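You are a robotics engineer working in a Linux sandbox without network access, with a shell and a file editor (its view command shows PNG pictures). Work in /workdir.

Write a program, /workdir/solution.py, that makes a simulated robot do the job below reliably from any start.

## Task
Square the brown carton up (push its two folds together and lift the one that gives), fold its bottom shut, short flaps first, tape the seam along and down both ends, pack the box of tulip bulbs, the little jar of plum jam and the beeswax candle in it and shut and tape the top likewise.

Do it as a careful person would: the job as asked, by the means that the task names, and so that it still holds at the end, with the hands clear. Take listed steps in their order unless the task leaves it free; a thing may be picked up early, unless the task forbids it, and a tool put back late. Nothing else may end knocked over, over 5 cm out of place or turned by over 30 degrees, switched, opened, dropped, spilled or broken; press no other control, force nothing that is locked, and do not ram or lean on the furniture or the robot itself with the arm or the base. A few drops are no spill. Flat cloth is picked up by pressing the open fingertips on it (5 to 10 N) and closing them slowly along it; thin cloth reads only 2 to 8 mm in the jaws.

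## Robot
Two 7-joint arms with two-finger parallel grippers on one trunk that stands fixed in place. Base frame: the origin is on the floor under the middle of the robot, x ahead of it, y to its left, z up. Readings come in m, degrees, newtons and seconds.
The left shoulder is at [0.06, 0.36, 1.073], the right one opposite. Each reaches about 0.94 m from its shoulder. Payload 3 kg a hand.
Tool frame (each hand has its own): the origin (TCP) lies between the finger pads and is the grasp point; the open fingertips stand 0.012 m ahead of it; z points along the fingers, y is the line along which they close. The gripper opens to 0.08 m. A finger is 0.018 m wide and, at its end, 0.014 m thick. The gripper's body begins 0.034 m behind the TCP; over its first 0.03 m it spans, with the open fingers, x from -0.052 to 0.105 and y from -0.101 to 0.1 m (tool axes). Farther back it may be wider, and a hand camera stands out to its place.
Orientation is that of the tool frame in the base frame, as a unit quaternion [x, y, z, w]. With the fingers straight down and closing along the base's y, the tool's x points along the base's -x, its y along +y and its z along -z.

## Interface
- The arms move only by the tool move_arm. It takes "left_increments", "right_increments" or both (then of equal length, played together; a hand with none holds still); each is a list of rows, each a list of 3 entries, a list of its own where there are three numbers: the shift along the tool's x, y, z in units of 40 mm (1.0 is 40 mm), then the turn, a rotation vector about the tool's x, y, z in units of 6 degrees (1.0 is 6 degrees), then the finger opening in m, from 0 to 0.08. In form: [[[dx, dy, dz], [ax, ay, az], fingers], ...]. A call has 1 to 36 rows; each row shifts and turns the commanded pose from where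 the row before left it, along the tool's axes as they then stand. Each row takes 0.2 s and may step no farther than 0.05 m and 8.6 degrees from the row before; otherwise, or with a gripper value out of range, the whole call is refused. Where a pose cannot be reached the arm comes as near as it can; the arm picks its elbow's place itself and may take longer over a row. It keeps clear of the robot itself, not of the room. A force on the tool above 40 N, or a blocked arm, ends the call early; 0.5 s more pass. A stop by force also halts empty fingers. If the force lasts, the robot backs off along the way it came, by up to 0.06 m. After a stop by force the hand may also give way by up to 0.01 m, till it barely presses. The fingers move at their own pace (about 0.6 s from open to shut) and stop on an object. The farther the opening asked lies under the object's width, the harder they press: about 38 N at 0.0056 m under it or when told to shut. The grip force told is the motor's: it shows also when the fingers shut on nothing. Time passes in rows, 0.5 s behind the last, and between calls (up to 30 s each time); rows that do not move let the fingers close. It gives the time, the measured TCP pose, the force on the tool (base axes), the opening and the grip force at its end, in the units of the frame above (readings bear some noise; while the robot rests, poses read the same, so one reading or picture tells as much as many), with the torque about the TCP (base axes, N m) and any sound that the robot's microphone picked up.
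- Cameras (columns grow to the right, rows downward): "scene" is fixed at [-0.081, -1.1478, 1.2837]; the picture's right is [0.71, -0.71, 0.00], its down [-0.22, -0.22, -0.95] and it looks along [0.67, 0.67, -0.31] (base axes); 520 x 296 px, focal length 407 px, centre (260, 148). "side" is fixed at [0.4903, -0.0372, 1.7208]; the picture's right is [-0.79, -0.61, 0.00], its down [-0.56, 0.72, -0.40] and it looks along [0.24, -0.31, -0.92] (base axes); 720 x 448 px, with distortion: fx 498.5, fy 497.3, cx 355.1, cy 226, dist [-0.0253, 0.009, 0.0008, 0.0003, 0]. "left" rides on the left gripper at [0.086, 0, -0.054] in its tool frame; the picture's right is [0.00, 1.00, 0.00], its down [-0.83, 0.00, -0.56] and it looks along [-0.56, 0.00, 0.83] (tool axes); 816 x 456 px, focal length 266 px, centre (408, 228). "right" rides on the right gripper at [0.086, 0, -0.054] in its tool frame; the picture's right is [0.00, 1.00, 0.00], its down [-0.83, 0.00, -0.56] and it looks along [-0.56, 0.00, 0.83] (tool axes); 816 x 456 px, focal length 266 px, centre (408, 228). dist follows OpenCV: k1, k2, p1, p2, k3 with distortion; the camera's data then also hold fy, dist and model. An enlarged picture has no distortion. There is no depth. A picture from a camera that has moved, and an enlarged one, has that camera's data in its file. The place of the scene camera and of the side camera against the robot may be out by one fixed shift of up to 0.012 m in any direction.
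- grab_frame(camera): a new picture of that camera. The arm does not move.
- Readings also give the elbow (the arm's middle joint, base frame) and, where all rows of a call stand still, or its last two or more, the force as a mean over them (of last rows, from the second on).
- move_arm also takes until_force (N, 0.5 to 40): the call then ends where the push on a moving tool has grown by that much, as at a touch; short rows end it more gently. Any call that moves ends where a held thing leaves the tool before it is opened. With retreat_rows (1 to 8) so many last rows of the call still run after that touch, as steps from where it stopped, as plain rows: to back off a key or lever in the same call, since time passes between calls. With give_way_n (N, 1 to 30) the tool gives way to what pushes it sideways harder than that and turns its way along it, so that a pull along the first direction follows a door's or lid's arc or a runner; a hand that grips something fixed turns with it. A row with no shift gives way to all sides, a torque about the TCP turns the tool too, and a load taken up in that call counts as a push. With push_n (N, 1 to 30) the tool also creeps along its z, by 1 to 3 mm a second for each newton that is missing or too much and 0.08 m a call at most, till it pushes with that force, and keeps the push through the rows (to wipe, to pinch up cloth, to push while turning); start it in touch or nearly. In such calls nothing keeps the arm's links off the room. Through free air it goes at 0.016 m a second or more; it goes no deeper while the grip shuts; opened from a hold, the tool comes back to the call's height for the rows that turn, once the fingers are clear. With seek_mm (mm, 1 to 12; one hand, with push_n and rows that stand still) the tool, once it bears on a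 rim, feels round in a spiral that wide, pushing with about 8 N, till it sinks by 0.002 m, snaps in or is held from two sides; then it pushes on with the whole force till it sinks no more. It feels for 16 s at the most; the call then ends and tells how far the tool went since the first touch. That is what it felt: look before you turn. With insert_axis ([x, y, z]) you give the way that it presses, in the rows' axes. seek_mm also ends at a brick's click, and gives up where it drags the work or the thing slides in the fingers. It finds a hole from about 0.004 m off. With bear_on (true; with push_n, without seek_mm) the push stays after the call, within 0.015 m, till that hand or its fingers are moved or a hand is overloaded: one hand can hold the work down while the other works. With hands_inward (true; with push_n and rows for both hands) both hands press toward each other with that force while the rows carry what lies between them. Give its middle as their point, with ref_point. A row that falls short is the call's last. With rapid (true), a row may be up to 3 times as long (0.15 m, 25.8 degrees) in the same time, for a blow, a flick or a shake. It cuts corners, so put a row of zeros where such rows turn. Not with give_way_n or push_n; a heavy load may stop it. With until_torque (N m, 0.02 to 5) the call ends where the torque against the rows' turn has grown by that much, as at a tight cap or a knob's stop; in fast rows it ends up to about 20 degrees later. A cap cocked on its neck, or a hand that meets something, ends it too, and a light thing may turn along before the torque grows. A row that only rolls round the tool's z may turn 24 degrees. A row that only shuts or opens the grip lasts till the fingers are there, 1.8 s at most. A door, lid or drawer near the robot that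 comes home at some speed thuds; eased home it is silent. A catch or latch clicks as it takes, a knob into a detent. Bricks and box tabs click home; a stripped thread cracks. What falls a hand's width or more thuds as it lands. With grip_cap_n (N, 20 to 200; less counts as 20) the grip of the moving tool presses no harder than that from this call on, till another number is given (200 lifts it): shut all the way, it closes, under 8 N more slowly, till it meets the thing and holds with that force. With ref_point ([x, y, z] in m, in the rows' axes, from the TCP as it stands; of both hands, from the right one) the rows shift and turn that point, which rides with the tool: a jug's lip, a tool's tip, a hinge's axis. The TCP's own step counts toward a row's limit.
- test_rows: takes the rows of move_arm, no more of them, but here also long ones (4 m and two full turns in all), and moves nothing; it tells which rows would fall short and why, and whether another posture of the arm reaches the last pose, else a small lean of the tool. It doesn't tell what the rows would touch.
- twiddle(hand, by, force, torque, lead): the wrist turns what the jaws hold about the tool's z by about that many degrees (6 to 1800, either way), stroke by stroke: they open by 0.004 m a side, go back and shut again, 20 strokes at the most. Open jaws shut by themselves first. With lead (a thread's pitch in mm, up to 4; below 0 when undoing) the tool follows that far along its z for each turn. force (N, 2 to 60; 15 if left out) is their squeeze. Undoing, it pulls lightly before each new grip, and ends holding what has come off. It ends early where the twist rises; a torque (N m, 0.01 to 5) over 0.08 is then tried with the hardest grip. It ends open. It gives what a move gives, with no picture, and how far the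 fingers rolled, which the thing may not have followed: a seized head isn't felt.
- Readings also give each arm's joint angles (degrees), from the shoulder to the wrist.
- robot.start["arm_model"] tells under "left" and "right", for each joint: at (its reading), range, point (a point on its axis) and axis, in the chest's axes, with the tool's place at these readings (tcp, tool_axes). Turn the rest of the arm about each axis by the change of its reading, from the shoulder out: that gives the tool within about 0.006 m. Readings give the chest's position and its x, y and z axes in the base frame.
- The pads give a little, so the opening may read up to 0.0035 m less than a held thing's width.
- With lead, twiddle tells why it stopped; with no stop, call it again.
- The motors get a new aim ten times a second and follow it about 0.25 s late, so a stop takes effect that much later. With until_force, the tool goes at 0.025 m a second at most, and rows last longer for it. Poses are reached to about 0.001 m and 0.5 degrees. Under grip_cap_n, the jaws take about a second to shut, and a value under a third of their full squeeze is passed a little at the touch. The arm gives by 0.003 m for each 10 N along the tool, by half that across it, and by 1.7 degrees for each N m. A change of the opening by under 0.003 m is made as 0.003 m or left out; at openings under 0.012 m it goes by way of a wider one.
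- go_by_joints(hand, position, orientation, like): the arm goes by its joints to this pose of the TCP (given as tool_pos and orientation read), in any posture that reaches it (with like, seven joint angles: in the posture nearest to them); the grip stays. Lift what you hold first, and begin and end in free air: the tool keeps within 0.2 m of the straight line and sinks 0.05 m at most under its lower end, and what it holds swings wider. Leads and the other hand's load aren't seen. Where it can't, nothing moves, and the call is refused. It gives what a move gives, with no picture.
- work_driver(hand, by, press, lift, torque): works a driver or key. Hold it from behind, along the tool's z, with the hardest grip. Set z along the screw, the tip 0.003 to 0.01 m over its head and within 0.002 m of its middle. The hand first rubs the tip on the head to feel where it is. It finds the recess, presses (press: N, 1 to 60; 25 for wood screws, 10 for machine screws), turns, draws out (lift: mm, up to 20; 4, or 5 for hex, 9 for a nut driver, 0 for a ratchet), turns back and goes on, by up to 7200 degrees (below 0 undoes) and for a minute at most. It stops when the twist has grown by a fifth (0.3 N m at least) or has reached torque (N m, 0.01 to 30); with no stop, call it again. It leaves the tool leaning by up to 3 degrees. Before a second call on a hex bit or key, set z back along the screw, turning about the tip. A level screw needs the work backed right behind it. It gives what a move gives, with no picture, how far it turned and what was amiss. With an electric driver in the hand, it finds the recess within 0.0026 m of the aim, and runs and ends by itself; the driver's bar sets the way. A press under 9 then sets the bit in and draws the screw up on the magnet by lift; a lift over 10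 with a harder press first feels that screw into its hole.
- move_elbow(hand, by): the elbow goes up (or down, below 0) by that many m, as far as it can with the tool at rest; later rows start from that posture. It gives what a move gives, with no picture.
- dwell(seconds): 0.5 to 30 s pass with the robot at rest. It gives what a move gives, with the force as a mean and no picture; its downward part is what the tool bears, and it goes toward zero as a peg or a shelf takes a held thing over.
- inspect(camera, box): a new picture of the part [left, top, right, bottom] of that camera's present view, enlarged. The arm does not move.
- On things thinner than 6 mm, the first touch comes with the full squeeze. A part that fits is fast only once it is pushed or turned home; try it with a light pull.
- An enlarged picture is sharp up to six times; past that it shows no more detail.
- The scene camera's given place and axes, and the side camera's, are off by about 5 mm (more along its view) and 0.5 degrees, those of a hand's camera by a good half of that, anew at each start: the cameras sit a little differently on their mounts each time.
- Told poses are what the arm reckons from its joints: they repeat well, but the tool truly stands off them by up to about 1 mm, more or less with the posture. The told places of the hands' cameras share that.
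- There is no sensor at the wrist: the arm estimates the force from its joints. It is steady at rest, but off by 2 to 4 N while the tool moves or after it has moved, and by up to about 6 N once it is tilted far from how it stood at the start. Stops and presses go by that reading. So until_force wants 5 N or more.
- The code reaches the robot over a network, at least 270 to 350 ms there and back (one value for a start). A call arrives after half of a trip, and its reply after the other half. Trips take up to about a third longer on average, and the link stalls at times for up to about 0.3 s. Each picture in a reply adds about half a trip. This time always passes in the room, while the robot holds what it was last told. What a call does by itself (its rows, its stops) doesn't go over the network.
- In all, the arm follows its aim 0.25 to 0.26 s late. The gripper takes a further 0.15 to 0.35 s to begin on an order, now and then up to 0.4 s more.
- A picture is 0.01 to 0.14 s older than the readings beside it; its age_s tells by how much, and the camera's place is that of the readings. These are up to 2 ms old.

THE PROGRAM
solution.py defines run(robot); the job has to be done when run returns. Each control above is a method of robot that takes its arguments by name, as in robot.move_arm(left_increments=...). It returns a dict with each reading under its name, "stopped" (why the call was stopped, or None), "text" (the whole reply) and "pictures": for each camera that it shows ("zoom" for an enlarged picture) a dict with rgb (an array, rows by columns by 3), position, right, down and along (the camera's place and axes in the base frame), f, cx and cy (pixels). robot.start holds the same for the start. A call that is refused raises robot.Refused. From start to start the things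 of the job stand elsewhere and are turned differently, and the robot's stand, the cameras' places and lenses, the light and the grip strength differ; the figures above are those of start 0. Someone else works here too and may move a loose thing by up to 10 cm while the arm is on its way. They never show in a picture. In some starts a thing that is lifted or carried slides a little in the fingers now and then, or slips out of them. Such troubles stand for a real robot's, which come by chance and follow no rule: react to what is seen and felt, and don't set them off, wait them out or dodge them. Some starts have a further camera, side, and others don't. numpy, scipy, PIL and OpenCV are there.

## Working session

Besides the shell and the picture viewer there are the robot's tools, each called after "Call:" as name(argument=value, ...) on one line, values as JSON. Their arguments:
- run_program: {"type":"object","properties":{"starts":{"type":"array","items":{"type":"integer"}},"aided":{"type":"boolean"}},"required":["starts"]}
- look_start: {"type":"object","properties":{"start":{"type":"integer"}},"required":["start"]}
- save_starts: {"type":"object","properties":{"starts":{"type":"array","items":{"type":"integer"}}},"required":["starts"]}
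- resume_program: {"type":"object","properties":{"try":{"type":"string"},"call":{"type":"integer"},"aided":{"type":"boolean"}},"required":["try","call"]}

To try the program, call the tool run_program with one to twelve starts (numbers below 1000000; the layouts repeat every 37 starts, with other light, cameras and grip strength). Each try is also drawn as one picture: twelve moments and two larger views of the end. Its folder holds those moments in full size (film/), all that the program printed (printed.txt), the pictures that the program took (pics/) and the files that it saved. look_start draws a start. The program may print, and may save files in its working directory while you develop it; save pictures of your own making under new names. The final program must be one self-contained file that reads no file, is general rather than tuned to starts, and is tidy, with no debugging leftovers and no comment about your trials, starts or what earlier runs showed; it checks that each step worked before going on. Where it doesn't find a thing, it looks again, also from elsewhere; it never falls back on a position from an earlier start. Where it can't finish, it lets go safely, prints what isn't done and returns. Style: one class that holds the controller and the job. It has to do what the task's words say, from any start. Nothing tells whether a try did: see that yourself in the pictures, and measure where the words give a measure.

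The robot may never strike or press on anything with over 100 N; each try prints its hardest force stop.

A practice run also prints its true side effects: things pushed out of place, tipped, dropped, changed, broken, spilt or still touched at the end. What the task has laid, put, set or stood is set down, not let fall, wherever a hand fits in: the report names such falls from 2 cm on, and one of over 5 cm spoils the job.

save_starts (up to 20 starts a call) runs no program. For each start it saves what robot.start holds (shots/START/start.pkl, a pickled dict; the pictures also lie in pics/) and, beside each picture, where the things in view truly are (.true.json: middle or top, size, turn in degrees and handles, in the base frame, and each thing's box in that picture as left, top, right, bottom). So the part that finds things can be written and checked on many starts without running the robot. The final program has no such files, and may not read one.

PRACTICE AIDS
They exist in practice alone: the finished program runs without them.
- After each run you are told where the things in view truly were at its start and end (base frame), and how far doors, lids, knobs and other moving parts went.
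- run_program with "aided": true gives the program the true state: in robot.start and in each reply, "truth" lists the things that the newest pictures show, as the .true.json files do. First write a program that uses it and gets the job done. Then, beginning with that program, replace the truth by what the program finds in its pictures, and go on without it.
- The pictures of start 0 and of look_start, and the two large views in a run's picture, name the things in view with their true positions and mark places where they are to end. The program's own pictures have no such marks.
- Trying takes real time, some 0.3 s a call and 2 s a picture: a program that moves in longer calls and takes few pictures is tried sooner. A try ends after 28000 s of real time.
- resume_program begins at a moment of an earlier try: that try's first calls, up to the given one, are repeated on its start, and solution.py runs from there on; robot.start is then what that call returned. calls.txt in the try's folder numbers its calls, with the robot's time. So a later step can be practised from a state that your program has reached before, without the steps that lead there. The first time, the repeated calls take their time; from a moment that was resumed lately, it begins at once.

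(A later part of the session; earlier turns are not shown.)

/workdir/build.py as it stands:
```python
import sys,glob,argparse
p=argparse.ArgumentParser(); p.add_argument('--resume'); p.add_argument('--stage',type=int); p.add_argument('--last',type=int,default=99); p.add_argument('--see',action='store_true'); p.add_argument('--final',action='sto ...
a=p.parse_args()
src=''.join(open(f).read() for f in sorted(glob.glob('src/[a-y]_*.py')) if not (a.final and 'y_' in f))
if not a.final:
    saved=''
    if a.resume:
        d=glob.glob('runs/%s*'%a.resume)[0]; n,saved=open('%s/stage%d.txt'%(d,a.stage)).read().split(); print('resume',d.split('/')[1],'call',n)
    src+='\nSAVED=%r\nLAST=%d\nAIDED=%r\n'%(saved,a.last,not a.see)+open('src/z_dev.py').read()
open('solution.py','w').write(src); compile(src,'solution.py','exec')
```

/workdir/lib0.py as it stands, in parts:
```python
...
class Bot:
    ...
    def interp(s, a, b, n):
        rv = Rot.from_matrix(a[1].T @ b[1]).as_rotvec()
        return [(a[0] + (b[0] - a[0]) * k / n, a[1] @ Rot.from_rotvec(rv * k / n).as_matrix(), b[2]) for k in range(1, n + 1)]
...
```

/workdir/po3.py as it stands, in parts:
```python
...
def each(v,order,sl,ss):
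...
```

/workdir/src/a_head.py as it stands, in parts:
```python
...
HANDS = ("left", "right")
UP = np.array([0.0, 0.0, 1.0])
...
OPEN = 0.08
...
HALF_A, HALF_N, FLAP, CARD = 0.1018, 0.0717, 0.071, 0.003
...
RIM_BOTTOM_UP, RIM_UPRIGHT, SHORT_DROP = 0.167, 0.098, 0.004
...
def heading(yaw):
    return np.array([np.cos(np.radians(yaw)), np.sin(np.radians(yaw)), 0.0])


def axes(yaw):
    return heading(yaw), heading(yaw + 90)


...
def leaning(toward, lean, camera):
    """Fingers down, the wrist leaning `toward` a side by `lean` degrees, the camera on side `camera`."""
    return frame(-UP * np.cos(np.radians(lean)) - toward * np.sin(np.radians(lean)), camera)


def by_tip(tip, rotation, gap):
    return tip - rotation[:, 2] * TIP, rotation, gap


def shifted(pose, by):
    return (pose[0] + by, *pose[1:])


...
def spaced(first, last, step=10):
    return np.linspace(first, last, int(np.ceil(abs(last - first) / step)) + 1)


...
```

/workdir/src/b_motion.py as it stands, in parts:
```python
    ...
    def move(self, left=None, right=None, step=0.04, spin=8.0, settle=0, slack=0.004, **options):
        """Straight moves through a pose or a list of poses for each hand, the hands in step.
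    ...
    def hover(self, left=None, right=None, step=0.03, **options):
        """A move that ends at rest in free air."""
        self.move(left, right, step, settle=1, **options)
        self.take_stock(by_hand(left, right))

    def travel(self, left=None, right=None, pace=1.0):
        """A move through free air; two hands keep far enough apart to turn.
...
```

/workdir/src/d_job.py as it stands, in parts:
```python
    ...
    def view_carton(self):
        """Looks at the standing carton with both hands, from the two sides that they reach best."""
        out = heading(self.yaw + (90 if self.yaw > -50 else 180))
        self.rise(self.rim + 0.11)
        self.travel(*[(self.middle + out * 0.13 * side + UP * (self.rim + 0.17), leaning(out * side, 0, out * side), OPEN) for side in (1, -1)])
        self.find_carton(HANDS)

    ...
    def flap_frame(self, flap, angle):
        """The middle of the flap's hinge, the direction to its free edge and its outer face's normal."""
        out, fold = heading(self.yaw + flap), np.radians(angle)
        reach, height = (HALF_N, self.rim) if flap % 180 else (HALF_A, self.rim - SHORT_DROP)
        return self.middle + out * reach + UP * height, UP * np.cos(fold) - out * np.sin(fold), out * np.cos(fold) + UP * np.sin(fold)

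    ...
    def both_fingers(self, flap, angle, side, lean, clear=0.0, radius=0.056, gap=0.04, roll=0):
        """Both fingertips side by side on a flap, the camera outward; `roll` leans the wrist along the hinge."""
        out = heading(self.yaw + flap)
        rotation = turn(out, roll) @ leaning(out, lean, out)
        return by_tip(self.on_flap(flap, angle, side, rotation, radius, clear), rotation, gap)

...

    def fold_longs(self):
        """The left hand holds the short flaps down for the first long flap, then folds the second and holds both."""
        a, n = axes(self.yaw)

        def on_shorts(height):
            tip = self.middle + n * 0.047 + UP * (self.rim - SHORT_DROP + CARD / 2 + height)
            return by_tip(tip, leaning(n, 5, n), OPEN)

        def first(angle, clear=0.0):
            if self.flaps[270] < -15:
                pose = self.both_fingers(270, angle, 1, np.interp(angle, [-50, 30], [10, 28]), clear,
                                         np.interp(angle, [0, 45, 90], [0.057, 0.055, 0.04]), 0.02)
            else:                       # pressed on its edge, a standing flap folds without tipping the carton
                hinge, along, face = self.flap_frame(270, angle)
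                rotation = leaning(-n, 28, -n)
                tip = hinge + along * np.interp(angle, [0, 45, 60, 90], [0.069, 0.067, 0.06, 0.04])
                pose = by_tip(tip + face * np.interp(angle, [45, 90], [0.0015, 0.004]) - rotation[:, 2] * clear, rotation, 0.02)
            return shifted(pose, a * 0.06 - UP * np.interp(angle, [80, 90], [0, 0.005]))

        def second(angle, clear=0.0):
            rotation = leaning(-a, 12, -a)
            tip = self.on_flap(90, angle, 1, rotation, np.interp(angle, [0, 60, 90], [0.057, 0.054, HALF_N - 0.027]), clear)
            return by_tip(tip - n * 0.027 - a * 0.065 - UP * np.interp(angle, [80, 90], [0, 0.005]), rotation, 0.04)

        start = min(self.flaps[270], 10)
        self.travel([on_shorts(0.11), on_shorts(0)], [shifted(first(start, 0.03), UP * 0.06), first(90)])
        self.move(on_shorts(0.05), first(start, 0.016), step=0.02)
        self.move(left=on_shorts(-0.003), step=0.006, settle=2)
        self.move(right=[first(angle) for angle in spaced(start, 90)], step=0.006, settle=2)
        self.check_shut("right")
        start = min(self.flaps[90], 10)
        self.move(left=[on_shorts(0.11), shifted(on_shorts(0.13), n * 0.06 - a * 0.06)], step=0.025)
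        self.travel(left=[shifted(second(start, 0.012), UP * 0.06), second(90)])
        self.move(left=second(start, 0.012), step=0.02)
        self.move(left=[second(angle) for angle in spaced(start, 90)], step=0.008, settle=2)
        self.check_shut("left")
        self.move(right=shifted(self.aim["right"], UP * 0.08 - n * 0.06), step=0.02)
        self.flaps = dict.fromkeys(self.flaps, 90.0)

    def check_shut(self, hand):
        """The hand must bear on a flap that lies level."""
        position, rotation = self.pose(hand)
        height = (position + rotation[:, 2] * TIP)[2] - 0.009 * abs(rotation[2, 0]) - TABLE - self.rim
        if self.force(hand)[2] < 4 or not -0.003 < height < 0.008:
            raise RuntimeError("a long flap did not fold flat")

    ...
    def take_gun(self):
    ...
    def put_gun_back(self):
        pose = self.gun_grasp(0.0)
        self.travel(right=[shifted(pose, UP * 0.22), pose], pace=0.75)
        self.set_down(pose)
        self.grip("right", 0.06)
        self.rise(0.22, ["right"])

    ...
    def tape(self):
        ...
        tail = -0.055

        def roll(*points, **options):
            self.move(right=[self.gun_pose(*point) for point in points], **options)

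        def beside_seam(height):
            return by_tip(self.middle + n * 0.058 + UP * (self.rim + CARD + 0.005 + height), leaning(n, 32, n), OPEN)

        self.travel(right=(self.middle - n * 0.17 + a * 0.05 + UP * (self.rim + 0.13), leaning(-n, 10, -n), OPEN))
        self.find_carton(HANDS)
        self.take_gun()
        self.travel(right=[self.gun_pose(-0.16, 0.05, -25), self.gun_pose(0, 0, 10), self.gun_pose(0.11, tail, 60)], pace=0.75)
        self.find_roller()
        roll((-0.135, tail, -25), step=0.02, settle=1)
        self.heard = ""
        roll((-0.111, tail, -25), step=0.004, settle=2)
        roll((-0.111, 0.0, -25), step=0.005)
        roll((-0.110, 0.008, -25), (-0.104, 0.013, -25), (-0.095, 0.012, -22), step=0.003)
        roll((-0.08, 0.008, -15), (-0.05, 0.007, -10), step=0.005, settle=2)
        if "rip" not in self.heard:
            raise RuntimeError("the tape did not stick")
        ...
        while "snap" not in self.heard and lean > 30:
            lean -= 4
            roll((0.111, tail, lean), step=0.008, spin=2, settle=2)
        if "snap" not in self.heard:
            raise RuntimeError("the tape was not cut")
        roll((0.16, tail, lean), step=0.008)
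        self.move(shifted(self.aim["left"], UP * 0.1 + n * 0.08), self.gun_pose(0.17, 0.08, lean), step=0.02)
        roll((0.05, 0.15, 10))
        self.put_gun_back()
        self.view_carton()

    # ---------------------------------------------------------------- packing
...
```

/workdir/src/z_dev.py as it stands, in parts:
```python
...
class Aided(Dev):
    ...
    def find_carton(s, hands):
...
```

```bash
cd /workdir && ./lg - '/t-1/d;s/y160.0 t90//' 250
```

```text
05:00
runs/056_start3
=== stage 11 spread_top call 148 real 0
#149 t385 travel>swing |L p(664 -10 1023) F(2 -0 1) g40.0 |R p(630 -260 1024) F(0 -1 0) g40.0 >> (621 -201 820)  w91 t[0 0 1 1]
#150 t387 sweep>travel |L p(663 -88 1024) F(2 0 -2) g40.0 |R p(630 -179 1024) F(1 -2 0) g40.0 >> (621 -201 820)  w91 t[0 0 1 1]
#151 t388 spread_top>sweep |L p(664 -89 945) F(1 2 1) g40.0 |R p(630 -180 943) F(0 -0 0) g40.0 >> (621 -201 820)  w91 t[0 0 1 1]
#152 t392 spread_top>sweep |L p(691 -14 861) F(2 -2 6) g40.0 |R p(605 -255 860) F(0 -1 6) g40.0 >> (620 -201 820)  w91 t[0 0 -114 -112]
#153 t396 spread_top>sweep |L p(684 -33 960) F(2 0 1) g40.0 |R p(610 -236 959) F(-0 -2 1) g40.0 >> (620 -200 820)  w91 t[0 0 -60 -59]
#154 t397 sweep>rise |L p(684 -32 998) F(1 -0 1) g40.0 |R p(610 -236 997) F(0 -2 -0) g40.0 >> (620 -200 820)  w91 t[0 0 -60 -59]
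#155 t399 sweep>travel |L p(684 -9 998) F(0 -1 0) g40.0 |R p(611 -260 997) F(1 -1 2) g40.0 >> (620 -200 820)  w91 t[0 0 -60 -59]
#156 t403 travel>swing |L p(574 -8 1018) F(3 0 -0) g0.0 |R p(721 -259 1013) F(0 -2 1) g0.0 >> (620 -200 820)  w91 t[0 0 -60 -59]
#157 t405 sweep>travel |L p(573 -107 1016) F(3 1 1) g0.0 |R p(721 -159 1013) F(0 -1 2) g0.0 >> (620 -200 820)  w91 t[0 0 -60 -59]
#158 t407 spread_top>sweep |L p(574 -107 938) F(1 1 1) g0.0 |R p(720 -160 933) F(0 -1 1) g0.0 >> (620 -200 820)  w91 t[0 0 -60 -59]
#159 t411 spread_top>sweep |L p(500 -78 858) F(4 0 5) g0.0 |R p(793 -189 860) F(0 0 6) g0.0 >> (630 -205 820) y159.0 t90 w91 t[-120 -110 -60 -59]
#160 t414 spread_top>sweep |L p(520 -84 957) F(2 1 1) g0.0 |R p(773 -184 955) F(0 -2 -0) g0.0 >> (634 -207 820) y159.0 t90 w91 t[-63 -58 -60 -59]
#161 t415 view_carton>rise |L p(520 -85 979) F(2 1 2) g0.0 |R p(772 -184 978) F(-0 -1 -1) g0.0 >> (634 -207 820) y159.0 t90 w91 t[-63 -58 -60 -59]
#162 t416 view_carton>travel |L p(521 -8 978) F(1 2 -1) g0.0 |R p(773 -259 978) F(1 -1 -0) g0.0 >> (634 -207 820) y159.0 t90 w91 t[-63 -58 -60 -59]
#163 t420 travel>swing |L p(691 -12 1038) F(2 2 1) g79.7 |R p(603 -256 1038) F(2 -0 -0) g79.7 >> (634 -207 820) y159.0 t90 w91 t[-63 -58 -60 -59]
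carton [ 0.661  -0.1405  0.77  ] -21.2 {0: -63.4, 90: -58.6, 180: -57.7, 270: -59.7} [0.094 0.094 0.098 0.098]
=== stage 12 <lambda> call 165 real 29
#166 t425 travel>swing |L p(450 299 1100) F(1 0 1) g79.7 >> (634 -207 820) y159.0 t90 w91 t[-63 -58 -60 -59]
#167 t428 travel>swing |R p(577 -537 927) F(1 -1 -0) g79.7 >> (634 -207 820) y159.0 t90 w91 t[-63 -58 -60 ?]
#169 t430 pack>pick |R p(576 -537 857) F(-0 -1 0) g79.7 >> (634 -207 820) y159.0 t90 w91 t[-63 -58 -60 ?]
#170 t432 pack>pick |R p(578 -537 807) F(0 -2 1) g79.7 >> (634 -207 820) y159.0 t90 w91 t[-63 ? -60 ?]
#171 t434 pick>grip |R p(578 -537 807) F(0 -2 1) g51.2 >> (634 -207 820) y159.0 t90 w91 t[-63 ? -60 ?]
#172 t436 pack>pick |R p(577 -536 892) F(-0 -0 0) g51.2 >> (634 -207 820) y159.0 t90 w91 t[-63 -58 -60 ?]
#173 t438 pack>rise |R p(578 -537 980) F(1 -2 -1) g51.2 >> (634 -207 820) y159.0 t90 w91 t[-63 ? -60 ?]
#174 t443 travel>swing |R p(699 -150 980) F(-0 -1 -0) g51.2 >> (634 -207 820) y159.0 t90 w91 t[-63 -58 -60 -59]
#175 t446 pack>set_down |R p(697 -151 841) F(0 -2 1) g51.2 >> (634 -207 820) y159.0 t90 w91 t[-63 -58 -60 -59]
#176 t448 pack>set_down |R p(697 -150 820) F(2 -1 2) g51.2 STOP row 6 (right hand): the force on the tool changed by as much as was asked; the  >> (634 -207 820) y159.0 t90 w91 t[-63 -58 -60 -59]
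#177 t449 set_down>grip |R p(697 -150 820) F(2 -1 2) g65.0 >> (634 -207 820) y159.0 t90 w91 t[-63 -58 -60 -59]
#178 t451 pack |R p(697 -150 870) F(-0 -2 1) g65.0 >> (634 -207 820) y159.0 t90 w91 t[-63 -58 -60 -59]
#179 t452 view_carton>rise |R p(696 -150 978) F(2 -2 -0) g65.0 >> (634 -207 820) y159.0 t90 w91 t[-63 -58 -60 -59]
#180 t457 travel>swing |L p(708 -19 1038) F(2 0 -1) g79.7 |R p(613 -262 1039) F(1 -0 0) g80.0 >> (634 -207 820) y159.0 t90 w91 t[-63 -58 -60 -59]
carton [ 0.661  -0.1402  0.77  ] -21.2 {0: -63.4, 90: -58.6, 180: -57.7, 270: -59.7} [0.094 0.094 0.098 0.098]
=== stage 13 <lambda> call 182 real 60
#183 t462 travel>swing |L p(450 300 1099) F(4 0 -1) g79.7 >> (634 -207 820) y159.0 t90 w91 t[-63 -58 -60 -59]
#184 t466 travel>swing |R p(678 -535 950) F(1 1 -0) g80.0 >> (634 -207 820) y159.0 t90 w91 t[-63 ? -60 ?]
#186 t468 pack>pick |R p(678 -534 880) F(1 -0 -0) g80.0 >> (634 -207 820) y159.0 t90 w91 t[-63 ? -60 ?]
#187 t469 pack>pick |R p(678 -535 829) F(2 0 -0) g80.0 >> (634 -207 820) y159.0 t90 w91 t[-63 ? -60 ?]
#188 t471 pick>grip |R p(678 -535 829) F(2 -0 -0) g53.1 >> (634 -207 820) y159.0 t90 w91 t[-63 ? -60 ?]
#189 t473 pack>pick |R p(678 -534 913) F(2 -1 -2) g53.1 >> (634 -207 820) y159.0 t90 w91 t[-63 ? -60 ?]
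#190 t474 pack>rise |R p(679 -534 979) F(1 0 -2) g53.1 >> (634 -207 820) y159.0 t90 w91 t[-63 ? -60 ?]
#191 t482 travel>swing |R p(646 -193 995) F(1 -0 -2) g53.1 >> (634 -207 820) y159.0 t90 w91 t[-63 -58 -60 -59]
#192 t486 travel>swing |R p(633 -105 1001) F(1 -3 -3) g53.1 >> (634 -207 820) y159.0 t90 w91 t[-63 -58 -60 -59]
#193 t488 pack>set_down |R p(630 -105 861) F(0 -1 -3) g53.1 >> (634 -207 820) y159.0 t90 w91 t[-63 -58 -60 -59]
#194 t490 pack>set_down |R p(630 -105 841) F(2 -2 -1) g53.1 >> (634 -207 820) y159.0 t90 w91 t[-63 -58 -60 -59]
#195 t492 set_down>grip |R p(630 -105 841) F(2 -2 2) g67.2 >> (634 -207 820) y159.0 t90 w91 t[-63 -58 -60 -59]
#196 t493 pack |R p(630 -106 891) F(0 -1 -2) g67.2 >> (634 -207 820) y159.0 t90 w91 t[-63 -58 -60 -59]
#197 t495 view_carton>rise |R p(630 -106 978) F(0 -1 -0) g67.2 >> (634 -207 820) y159.0 t90 w91 t[-63 -58 -60 -59]
#198 t500 travel>swing |L p(706 -20 1038) F(2 2 -2) g79.7 |R p(615 -262 1038) F(2 0 1) g80.0 >> (634 -207 820) y159.0 t90 w91 t[-63 -58 -60 -59]
carton [ 0.661  -0.1402  0.77  ] -21.2 {0: -63.4, 90: -58.6, 180: -57.7, 270: -59.7} [0.094 0.094 0.098 0.098]
=== stage 14 <lambda> call 200 real 97
#201 t505 travel>swing |L p(451 300 1099) F(2 -0 1) g79.7 >> (634 -207 820) y159.0 t90 w91 t[-63 -58 -60 -59]
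#202 t509 travel>swing |R p(729 -556 938) F(2 -1 1) g80.0 >> (634 -207 820) y159.0 t90 w91 t[-63 ? -60 ?]
#204 t512 pack>pick |R p(731 -559 870) F(-0 -2 1) g80.0 >> (634 -207 820) y159.0 t90 w91 t[-63 ? -60 ?]
#205 t513 pack>pick |R p(730 -558 819) F(0 -1 1) g80.0 >> (634 -207 820) y159.0 t90 w91 t[-63 ? -60 ?]
#206 t516 pick>grip |R p(730 -558 819) F(0 -1 1) g47.0 >> (634 -207 820) y159.0 t90 w91 t[-63 ? -60 ?]
#207 t518 pack>pick |R p(730 -558 904) F(-0 -0 -1) g47.0 >> (634 -207 820) y159.0 t90 w91 t[-63 ? -60 ?]
#208 t520 pack>rise |R p(730 -558 979) F(2 -2 -1) g47.0 >> (634 -207 820) y159.0 t90 w91 t[-63 ? -60 ?]
#209 t524 travel>swing |R p(624 -148 990) F(1 -1 -2) g47.0 >> (634 -207 820) y159.0 t90 w91 t[-63 -58 -60 -59]
#210 t526 pack>set_down |R p(624 -150 851) F(0 0 -0) g47.0 >> (634 -207 820) y159.0 t90 w91 t[-63 -58 -60 -59]
#211 t528 pack>set_down |R p(624 -149 830) F(2 0 0) g47.0 >> (634 -207 820) y159.0 t90 w91 t[-63 -58 -60 -59]
#212 t530 set_down>grip |R p(624 -149 830) F(2 -0 1) g61.1 >> (634 -207 820) y159.0 t90 w91 t[-63 -58 -60 -59]
#213 t531 pack |R p(623 -148 880) F(1 1 -0) g61.1 >> (634 -207 820) y159.0 t90 w91 t[-63 -58 -60 -59]
#214 t533 view_carton>rise |R p(623 -149 979) F(0 -0 -1) g61.1 >> (634 -207 820) y159.0 t90 w91 t[-63 -58 -60 -59]
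#215 t538 travel>swing |L p(710 -16 1036) F(2 -1 -0) g79.7 |R p(614 -260 1037) F(1 -1 0) g80.0 >> (634 -207 820) y159.0 t90 w91 t[-63 -58 -60 -59]
carton [ 0.661  -0.1402  0.77  ] -21.2 {0: -63.4, 90: -58.6, 180: -57.7, 270: -59.7} [0.094 0.094 0.098 0.098]
=== stage 15 fold_top_shorts call 217 real 128
#218 t544 travel>swing |L p(487 -20 967) F(3 0 0) g0.0 |R p(831 -268 974) F(-0 -0 0) g0.0 >> (634 -207 820) y159.0 t90 w91 t[-63 -58 -60 -59]
#219 t545 sweep>travel |L p(488 -65 968) F(3 2 0) g0.0 |R p(830 -220 972) F(-1 -1 -1) g0.0 >> (634 -207 820) y159.0 t90 w91 t[-63 -58 -60 -59]
#220 t547 fold_top_shorts>sweep |L p(488 -66 887) F(1 -0 0) g0.0 |R p(831 -221 892) F(1 -1 2) g0.0 >> (634 -207 820) y159.0 t90 w91 t[-63 -58 -60 -59]
#221 t553 fold_top_shorts>sweep |L p(602 -114 877) F(7 0 9) g0.0 |R p(719 -165 874) F(-1 0 9) g0.0 >> (632 -205 820) y159.0 t90 w91 t[103 99 -70 -75]
#222 t556 fold_top_shorts>sweep |L p(590 -110 952) F(3 -1 0) g0.0 |R p(731 -171 954) F(1 -0 0) g0.0 >> (632 -205 820) y159.0 t90 w91 t[46 47 -60 -59]
#223 t557 view_carton>rise |L p(590 -110 978) F(2 0 -1) g0.0 |R p(732 -171 978) F(-1 -0 -0) g0.0 >> (632 -205 820) y159.0 t90 w91 t[46 47 -60 -59]
#224 t559 view_carton>travel |L p(590 -15 977) F(3 -0 1) g0.0 |R p(731 -266 978) F(1 -0 1) g0.0 >> (632 -205 820) y159.0 t90 w91 t[46 47 -60 -59]
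#225 t562 travel>swing |L p(708 -20 1037) F(1 -2 1) g79.4 |R p(614 -262 1038) F(0 1 0) g79.4 >> (632 -205 820) y159.0 t90 w91 t[46 47 -60 -59]
carton [ 0.6598 -0.1385  0.77  ] -21.2 {0: 46.0, 90: -58.8, 180: 47.0, 270: -59.9} [0.094 0.094 0.098 0.098]
=== stage 16 fold_longs call 227 real 151
#228 t565 travel>swing |L p(678 -94 987) F(3 0 1) g79.4 |R p(654 -321 954) F(1 -1 0) g54.4 >> (632 -205 820) y159.0 t90 w91 t[46 47 -60 -59]
#229 t567 fold_longs |L p(677 -94 928) F(1 0 0) g79.4 |R p(658 -308 898) F(0 -1 -0) g19.5 >> (633 -205 820) y159.0 t90 w91 t[46 47 -60 -59]
#230 t570 fold_longs |L p(677 -94 878) F(2 2 4) g79.4 >> (639 -207 820) y157.0 t90 w91 t[91 92 -60 -59]
#231 t578 fold_longs |R p(703 -192 889) F(1 2 7) g19.5 >> (640 -207 820) y158.0 t90 w91 t[91 92 83 -59]
#232 t579 fold_longs |R p(703 -192 884) F(3 5 8) g19.5 >> (640 -207 820) y157.0 t90 w91 t[91 92 90 -59]
#233 t582 fold_longs |L p(642 -16 1007) F(2 -1 -1) g79.4 >> (639 -207 820) y157.0 t90 w91 t[90 90 90 -59]
#234 t586 travel>swing |L p(637 6 961) F(3 2 1) g39.4 >> (639 -207 820) y157.0 t90 w91 t[90 90 90 -59]
#235 t587 fold_longs |L p(639 6 902) F(2 0 2) g39.4 >> (639 -207 820) y157.0 t90 w91 t[90 90 90 -62]
#236 t592 fold_longs |L p(608 -88 933) F(4 2 1) g39.7 TXT left hand out of reach, approached as far as the arm can: row 20 (row 20: the arm would meet the other arm; short by 0.005 m and 0.0 degrees) >> (639 -209 820) y158.0 t90 w91 t[90 90 90 26]
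FAILED a pose was out of reach [34.2, 31.1, 6.3, 99.0, -11.5, 38.9, 26.4] [-24.7, 36.1, 38.5, 113.0, 8.3, 24.0, -70.7]
```

```bash
cd /workdir && python3 - <<'E'
p='src/d_job.py'; s=open(p).read()
i=s.index("    def fold_longs(self):"); j=s.index("    def check_shut(self, hand):")
s=s[:i]+'''    def fold_longs(self):
        """Creases the long flaps down; the left hand holds the short flaps till the first long one lies on them."""
        a, n = axes(self.yaw)

        def on_shorts(height):
            tip = self.middle + n * 0.047 + UP * (self.rim - SHORT_DROP + CARD / 2 + height)
            return by_tip(tip, leaning(n, 5, n), OPEN)

        def folding(flap, angle, clear=0.0):
            out = heading(self.yaw + flap)
            if self.flaps[flap] < -15:
                pose = self.both_fingers(flap, angle, 1, np.interp(angle, [-50, 30], [10, 28]), clear,
                                         np.interp(angle, [0, 45, 90], [0.057, 0.055, 0.037]), 0.02)
            else:                       # pressed on its edge, a standing flap folds without tipping the carton
                hinge, along, face = self.flap_frame(flap, angle)
                rotation = leaning(out, 28, out)
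                tip = hinge + along * np.interp(angle, [0, 45, 60, 90], [0.069, 0.067, 0.06, 0.037])
                pose = by_tip(tip + face * np.interp(angle, [45, 90], [0.0015, 0.004]) - rotation[:, 2] * clear, rotation, 0.02)
            return shifted(pose, -a * 0.025 * (out @ n) - UP * np.interp(angle, [80, 90], [0, 0.005]))

        def fold(hand, flap):
            start = min(self.flaps[flap], 10)
            self.travel(**{hand: [shifted(folding(flap, start, 0.03), UP * 0.06), folding(flap, 90)]})
            self.move(**{hand: folding(flap, start, 0.016)}, step=0.02)
            self.move(**{hand: [folding(flap, angle) for angle in spaced(start, 90)]}, step=0.007, settle=2)
            self.check_shut(hand)

        self.travel([on_shorts(0.11), on_shorts(0)], shifted(folding(270, min(self.flaps[270], 10), 0.03), UP * 0.06))
        self.move(left=on_shorts(0.055), step=0.02)
        self.move(left=on_shorts(-0.003), step=0.006, settle=2)
        fold("right", 270)
        self.move(left=[on_shorts(0.11), shifted(on_shorts(0.13), n * 0.06)], step=0.025)
        fold("left", 90)
        self.move(*[[shifted(self.aim[hand], UP * up + n * out * side) for up, out in ((0.03, 0.005), (0.06, 0.02), (0.11, 0.05))]
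                    for hand, side in zip(HANDS, (1, -1))], step=0.015)
        self.flaps = {0: 88.0, 180: 88.0, 90: 40.0, 270: 40.0}
        self.view_carton()

    def hold_longs(self):
        """The left hand presses both long flaps shut at their near end, a finger on each."""
        a = heading(self.yaw)

        def across(angle, height=0.0):
            hinge, along, face = self.flap_frame(90, angle)
            touch = hinge + along * 0.052 + face * CARD / 2 - self.middle
            tip = self.middle - a * 0.065 + UP * (touch[2] + 0.002 + height)
            return by_tip(tip, leaning(-a, 12, -a), min(OPEN, 2 * np.linalg.norm(touch[:2])))

        self.travel(left=[across(30, 0.07), across(90)])
        self.hover(left=across(30, 0.025))
        self.move(left=[across(angle) for angle in spaced(30, 90)] + [across(90, -0.006)], step=0.005, settle=2)
        self.check_shut("left")

'''+s[j:]
s=s.replace('''        self.travel(right=(self.middle - n * 0.17 + a * 0.05 + UP * (self.rim + 0.13), leaning(-n, 10, -n), OPEN))
        self.find_carton(HANDS)
        self.take_gun()
''','''        self.take_gun()
        self.hold_longs()
''')
s=s.replace('''        self.put_gun_back()
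        self.view_carton()''','''        self.put_gun_back()
        self.flaps = dict.fromkeys(self.flaps, 90.0)
        self.view_carton()''')
open(p,'w').write(s)
E
python3 build.py --resume 056_start3 --stage 16
```

```text
resume 056_start3 call 227
```

Call:
resume_program(try="056_start3", call=227, aided=true)

```text
start 3: the program ran to its end; ended at 610 s after 22 calls; force stops 0; side effects: none; picture: runs/057_start3/film.png
truly, at the start (base frame, m): brown carton middle [0.711, -0.308, 0.772], turned -47.0 degrees; box of tulip bulbs middle [0.587, 0.0, 0.791], turned -97.0 degrees; brown carton inside top [0.681, -0.337, 0.843], turned -47.0 degrees; little jar of plum jam middle [0.675, -0.534, 0.804], turned -92.0 degrees; beeswax candle middle [0.702, -0.065, 0.797], turned -111.0 degrees; brown carton left bottom flap middle [0.632, -0.341, 0.778], turned to 0.0 degrees (shut 90.0, open 0.0); brown carton front bottom flap middle [0.65, -0.366, 0.772], turned to 0.0 degrees (shut 90.0, open 0.0); brown carton left top flap middle [0.749, -0.231, 0.778], turned to 0.0 degrees (shut 90.0, open 0.0); brown carton left wall middle [0.69, -0.286, 0.778], turned to 2.0 degrees (shut 90.0, open 0.0); brown carton front top flap middle [0.772, -0.25, 0.772], turned to 0.0 degrees (shut 90.0, open 0.0); brown carton back bottom flap middle [0.747, -0.467, 0.781], turned to 0.0 degrees (shut 90.0, open 0.0); teal tape gun middle [0.731, -0.666, 0.799], turned 6.0 degrees; brown carton back wall middle [0.807, -0.41, 0.781], turned to 178.0 degrees (shut 90.0, open 0.0); checked napkin middle [0.969, 0.066, 0.807], its own corners [[1.05, -0.029, 0.783], [0.895, 0.105, 0.775], [1.008, 0.147, 0.775], [1.03, 0.123, 0.775]], 23% lying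 open
truly, at the end (base frame, m): brown carton middle [0.646, -0.214, 0.82], turned 157.0 degrees; box of tulip bulbs middle [0.72, -0.162, 0.798], turned 96.0 degrees; little jar of plum jam middle [0.635, -0.095, 0.811], turned 131.0 degrees; beeswax candle middle [0.625, -0.159, 0.804], turned 113.0 degrees; teal tape gun middle [0.712, -0.683, 0.799], turned 5.0 degrees; brown carton back top flap middle [0.698, -0.102, 0.897], turned to 35.0 degrees (shut 90.0, open 0.0); brown carton right top flap middle [0.615, -0.123, 0.866], turned to 87.4 degrees (shut 90.0, open 0.0); brown carton back wall middle [0.706, -0.083, 0.82], turned to 88.7 degrees (shut 90.0, open 0.0); brown carton front top flap middle [0.656, -0.192, 0.894], turned to 42.5 degrees (shut 90.0, open 0.0); brown carton left top flap middle [0.737, -0.174, 0.866], turned to 86.9 degrees (shut 90.0, open 0.0); brown carton right wall middle [0.583, -0.108, 0.82], turned to 91.3 degrees (shut 90.0, open 0.0); brown carton left wall middle [0.77, -0.189, 0.82], turned to 91.3 degrees (shut 90.0, open 0.0); checked napkin middle [0.969, 0.066, 0.807], its own corners [[1.05, -0.029, 0.783], [0.895, 0.105, 0.775], [1.008, 0.147, 0.775], [1.03, 0.123, 0.775]], 23% lying open; linen tray middle [0.99, 0.065, 0.781], turned -90.0 degrees
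truly, parts that move: brown carton left bottom flap turns from 90 (shut) to 0 (open) degrees: 0 at the start, 0 to 89.8 on the way, 89.7 at the end; brown carton front bottom flap turns from 90 (shut) to 0 (open) degrees: 0 at the start, 0 to 90.1 on the way, 90 at the end; brown carton left top flap turns from 90 (shut) to 0 (open) degrees: 0 at the start, -120 to 101.9 on the way, 86.9 at the end; brown carton left wall turns from 90 (shut) to 0 (open) degrees: 2 at the start, 2 to 91.4 on the way, 91.3 at the end; brown carton front top flap turns from 90 (shut) to 0 (open) degrees: 0 at the start, -113.6 to 90.3 on the way, 42.5 at the end; brown carton back bottom flap turns from 90 (shut) to 0 (open) degrees: 0 at the start, 0 to 90.1 on the way, 90 at the end; brown carton back wall turns from 90 (shut) to 0 (open) degrees: 178 at the start, 88.6 to 178 on the way, 88.7 at the end; brown carton back top flap turns from 90 (shut) to 0 (open) degrees: 1.4 at the start, -111.6 to 90.3 on the way, 35 at the end
```

```bash
cd /workdir && ./lg - '/t-1/d;s/ t90//' 250
```

```text
05:04
runs/057_start3
=== stage 16 fold_longs call 227 real 0
#228 t563 travel>swing |L p(678 -76 988) F(0 -1 0) g79.4 |R p(621 -326 954) F(-0 1 0) g49.6 >> (631 -206 820) y158.0 w91 t[45 48 -60 -59]
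#229 t564 fold_longs>travel |L p(677 -94 987) F(-0 -1 0) g79.4 |R p(621 -308 955) F(0 -1 1) g19.5 >> (631 -206 820) y158.0 w91 t[45 48 -60 -59]
#230 t565 fold_longs |L p(677 -94 933) F(3 -0 0) g79.4 >> (631 -206 820) y158.0 w91 t[45 48 -60 -59]
#231 t568 fold_longs |L p(677 -93 877) F(-2 2 7) g78.1 >> (646 -212 820) y157.0 w91 t[90 93 -60 -59]
#232 t570 travel>swing |R p(620 -308 955) F(1 -1 0) g19.5 >> (646 -212 820) y157.0 w91 t[90 93 -60 -59]
#233 t571 fold_longs>fold |R p(626 -297 897) F(-0 -1 2) g19.5 >> (646 -212 820) y157.0 w91 t[90 94 -60 -59]
#234 t579 fold_longs>fold |R p(671 -182 884) F(2 6 11) g19.8 >> (647 -212 820) y157.0 w91 t[90 94 90 -59]
#235 t582 fold_longs |L p(699 -38 1007) F(3 -0 1) g79.4 >> (647 -213 820) y156.0 w91 t[90 90 90 -59]
#236 t584 travel>swing |L p(698 31 956) F(0 -0 -1) g20.2 >> (647 -213 820) y156.0 w91 t[90 90 90 -59]
#237 t585 fold_longs>fold |L p(694 18 898) F(1 1 0) g20.2 >> (646 -213 820) y156.0 w91 t[90 90 90 -59]
#238 t593 fold_longs>fold |L p(649 -97 884) F(-4 -5 12) g20.2 >> (646 -214 820) y157.0 w91 t[90 90 90 90]
#239 t596 fold_longs |L p(669 -45 989) F(0 1 1) g20.2 |R p(650 -233 989) F(0 -1 2) g19.5 >> (646 -214 820) y157.0 w91 t[87 87 42 35]
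#240 t597 view_carton>travel |L p(669 -13 989) F(2 0 0) g20.2 |R p(650 -264 989) F(1 -1 2) g19.5 >> (646 -214 820) y157.0 w91 t[87 87 42 35]
#241 t599 travel>swing |L p(706 -17 1038) F(-0 1 -1) g80.0 |R p(613 -261 1038) F(-0 -1 0) g80.0 >> (646 -214 820) y157.0 w91 t[87 87 42 35]
carton [ 0.6762 -0.1485  0.77  ] -23.5 {0: 86.9, 180: 87.4, 90: 35.0, 270: 42.5} [0.094 0.094 0.098 0.098]
=== stage 17 tape call 243 real 44
#244 t603 travel>swing |R p(698 -686 959) F(-0 0 0) g59.8 >> (646 -214 820) y157.0 w91 t[87 87 42 35]
#246 t606 tape>take_gun |R p(698 -685 801) F(1 -1 1) g59.8 >> (646 -214 820) y157.0 w91 t[87 87 42 35]
#247 t608 take_gun>grip |R p(698 -685 800) F(1 -2 2) g22.1 >> (646 -214 820) y157.0 w91 t[87 87 42 35]
#248 t609 take_gun>rise |R p(698 -685 938) F(1 -1 -0) g0.0 STOP row 4 (right hand): the held thing left the tool; the commanded pose is now the >> (646 -214 820) y157.0 w91 t[87 87 42 35]
FAILED stopped in row 4 (right hand): the held thing left the tool; the commanded pose is now the measured one [15.8, 42.2, 23.1, 64.1, -15.6, 76.3, -74.2] [-38.9, 38.4, 15.3, 83.7, -10.9, 59.4, -27.2]
```

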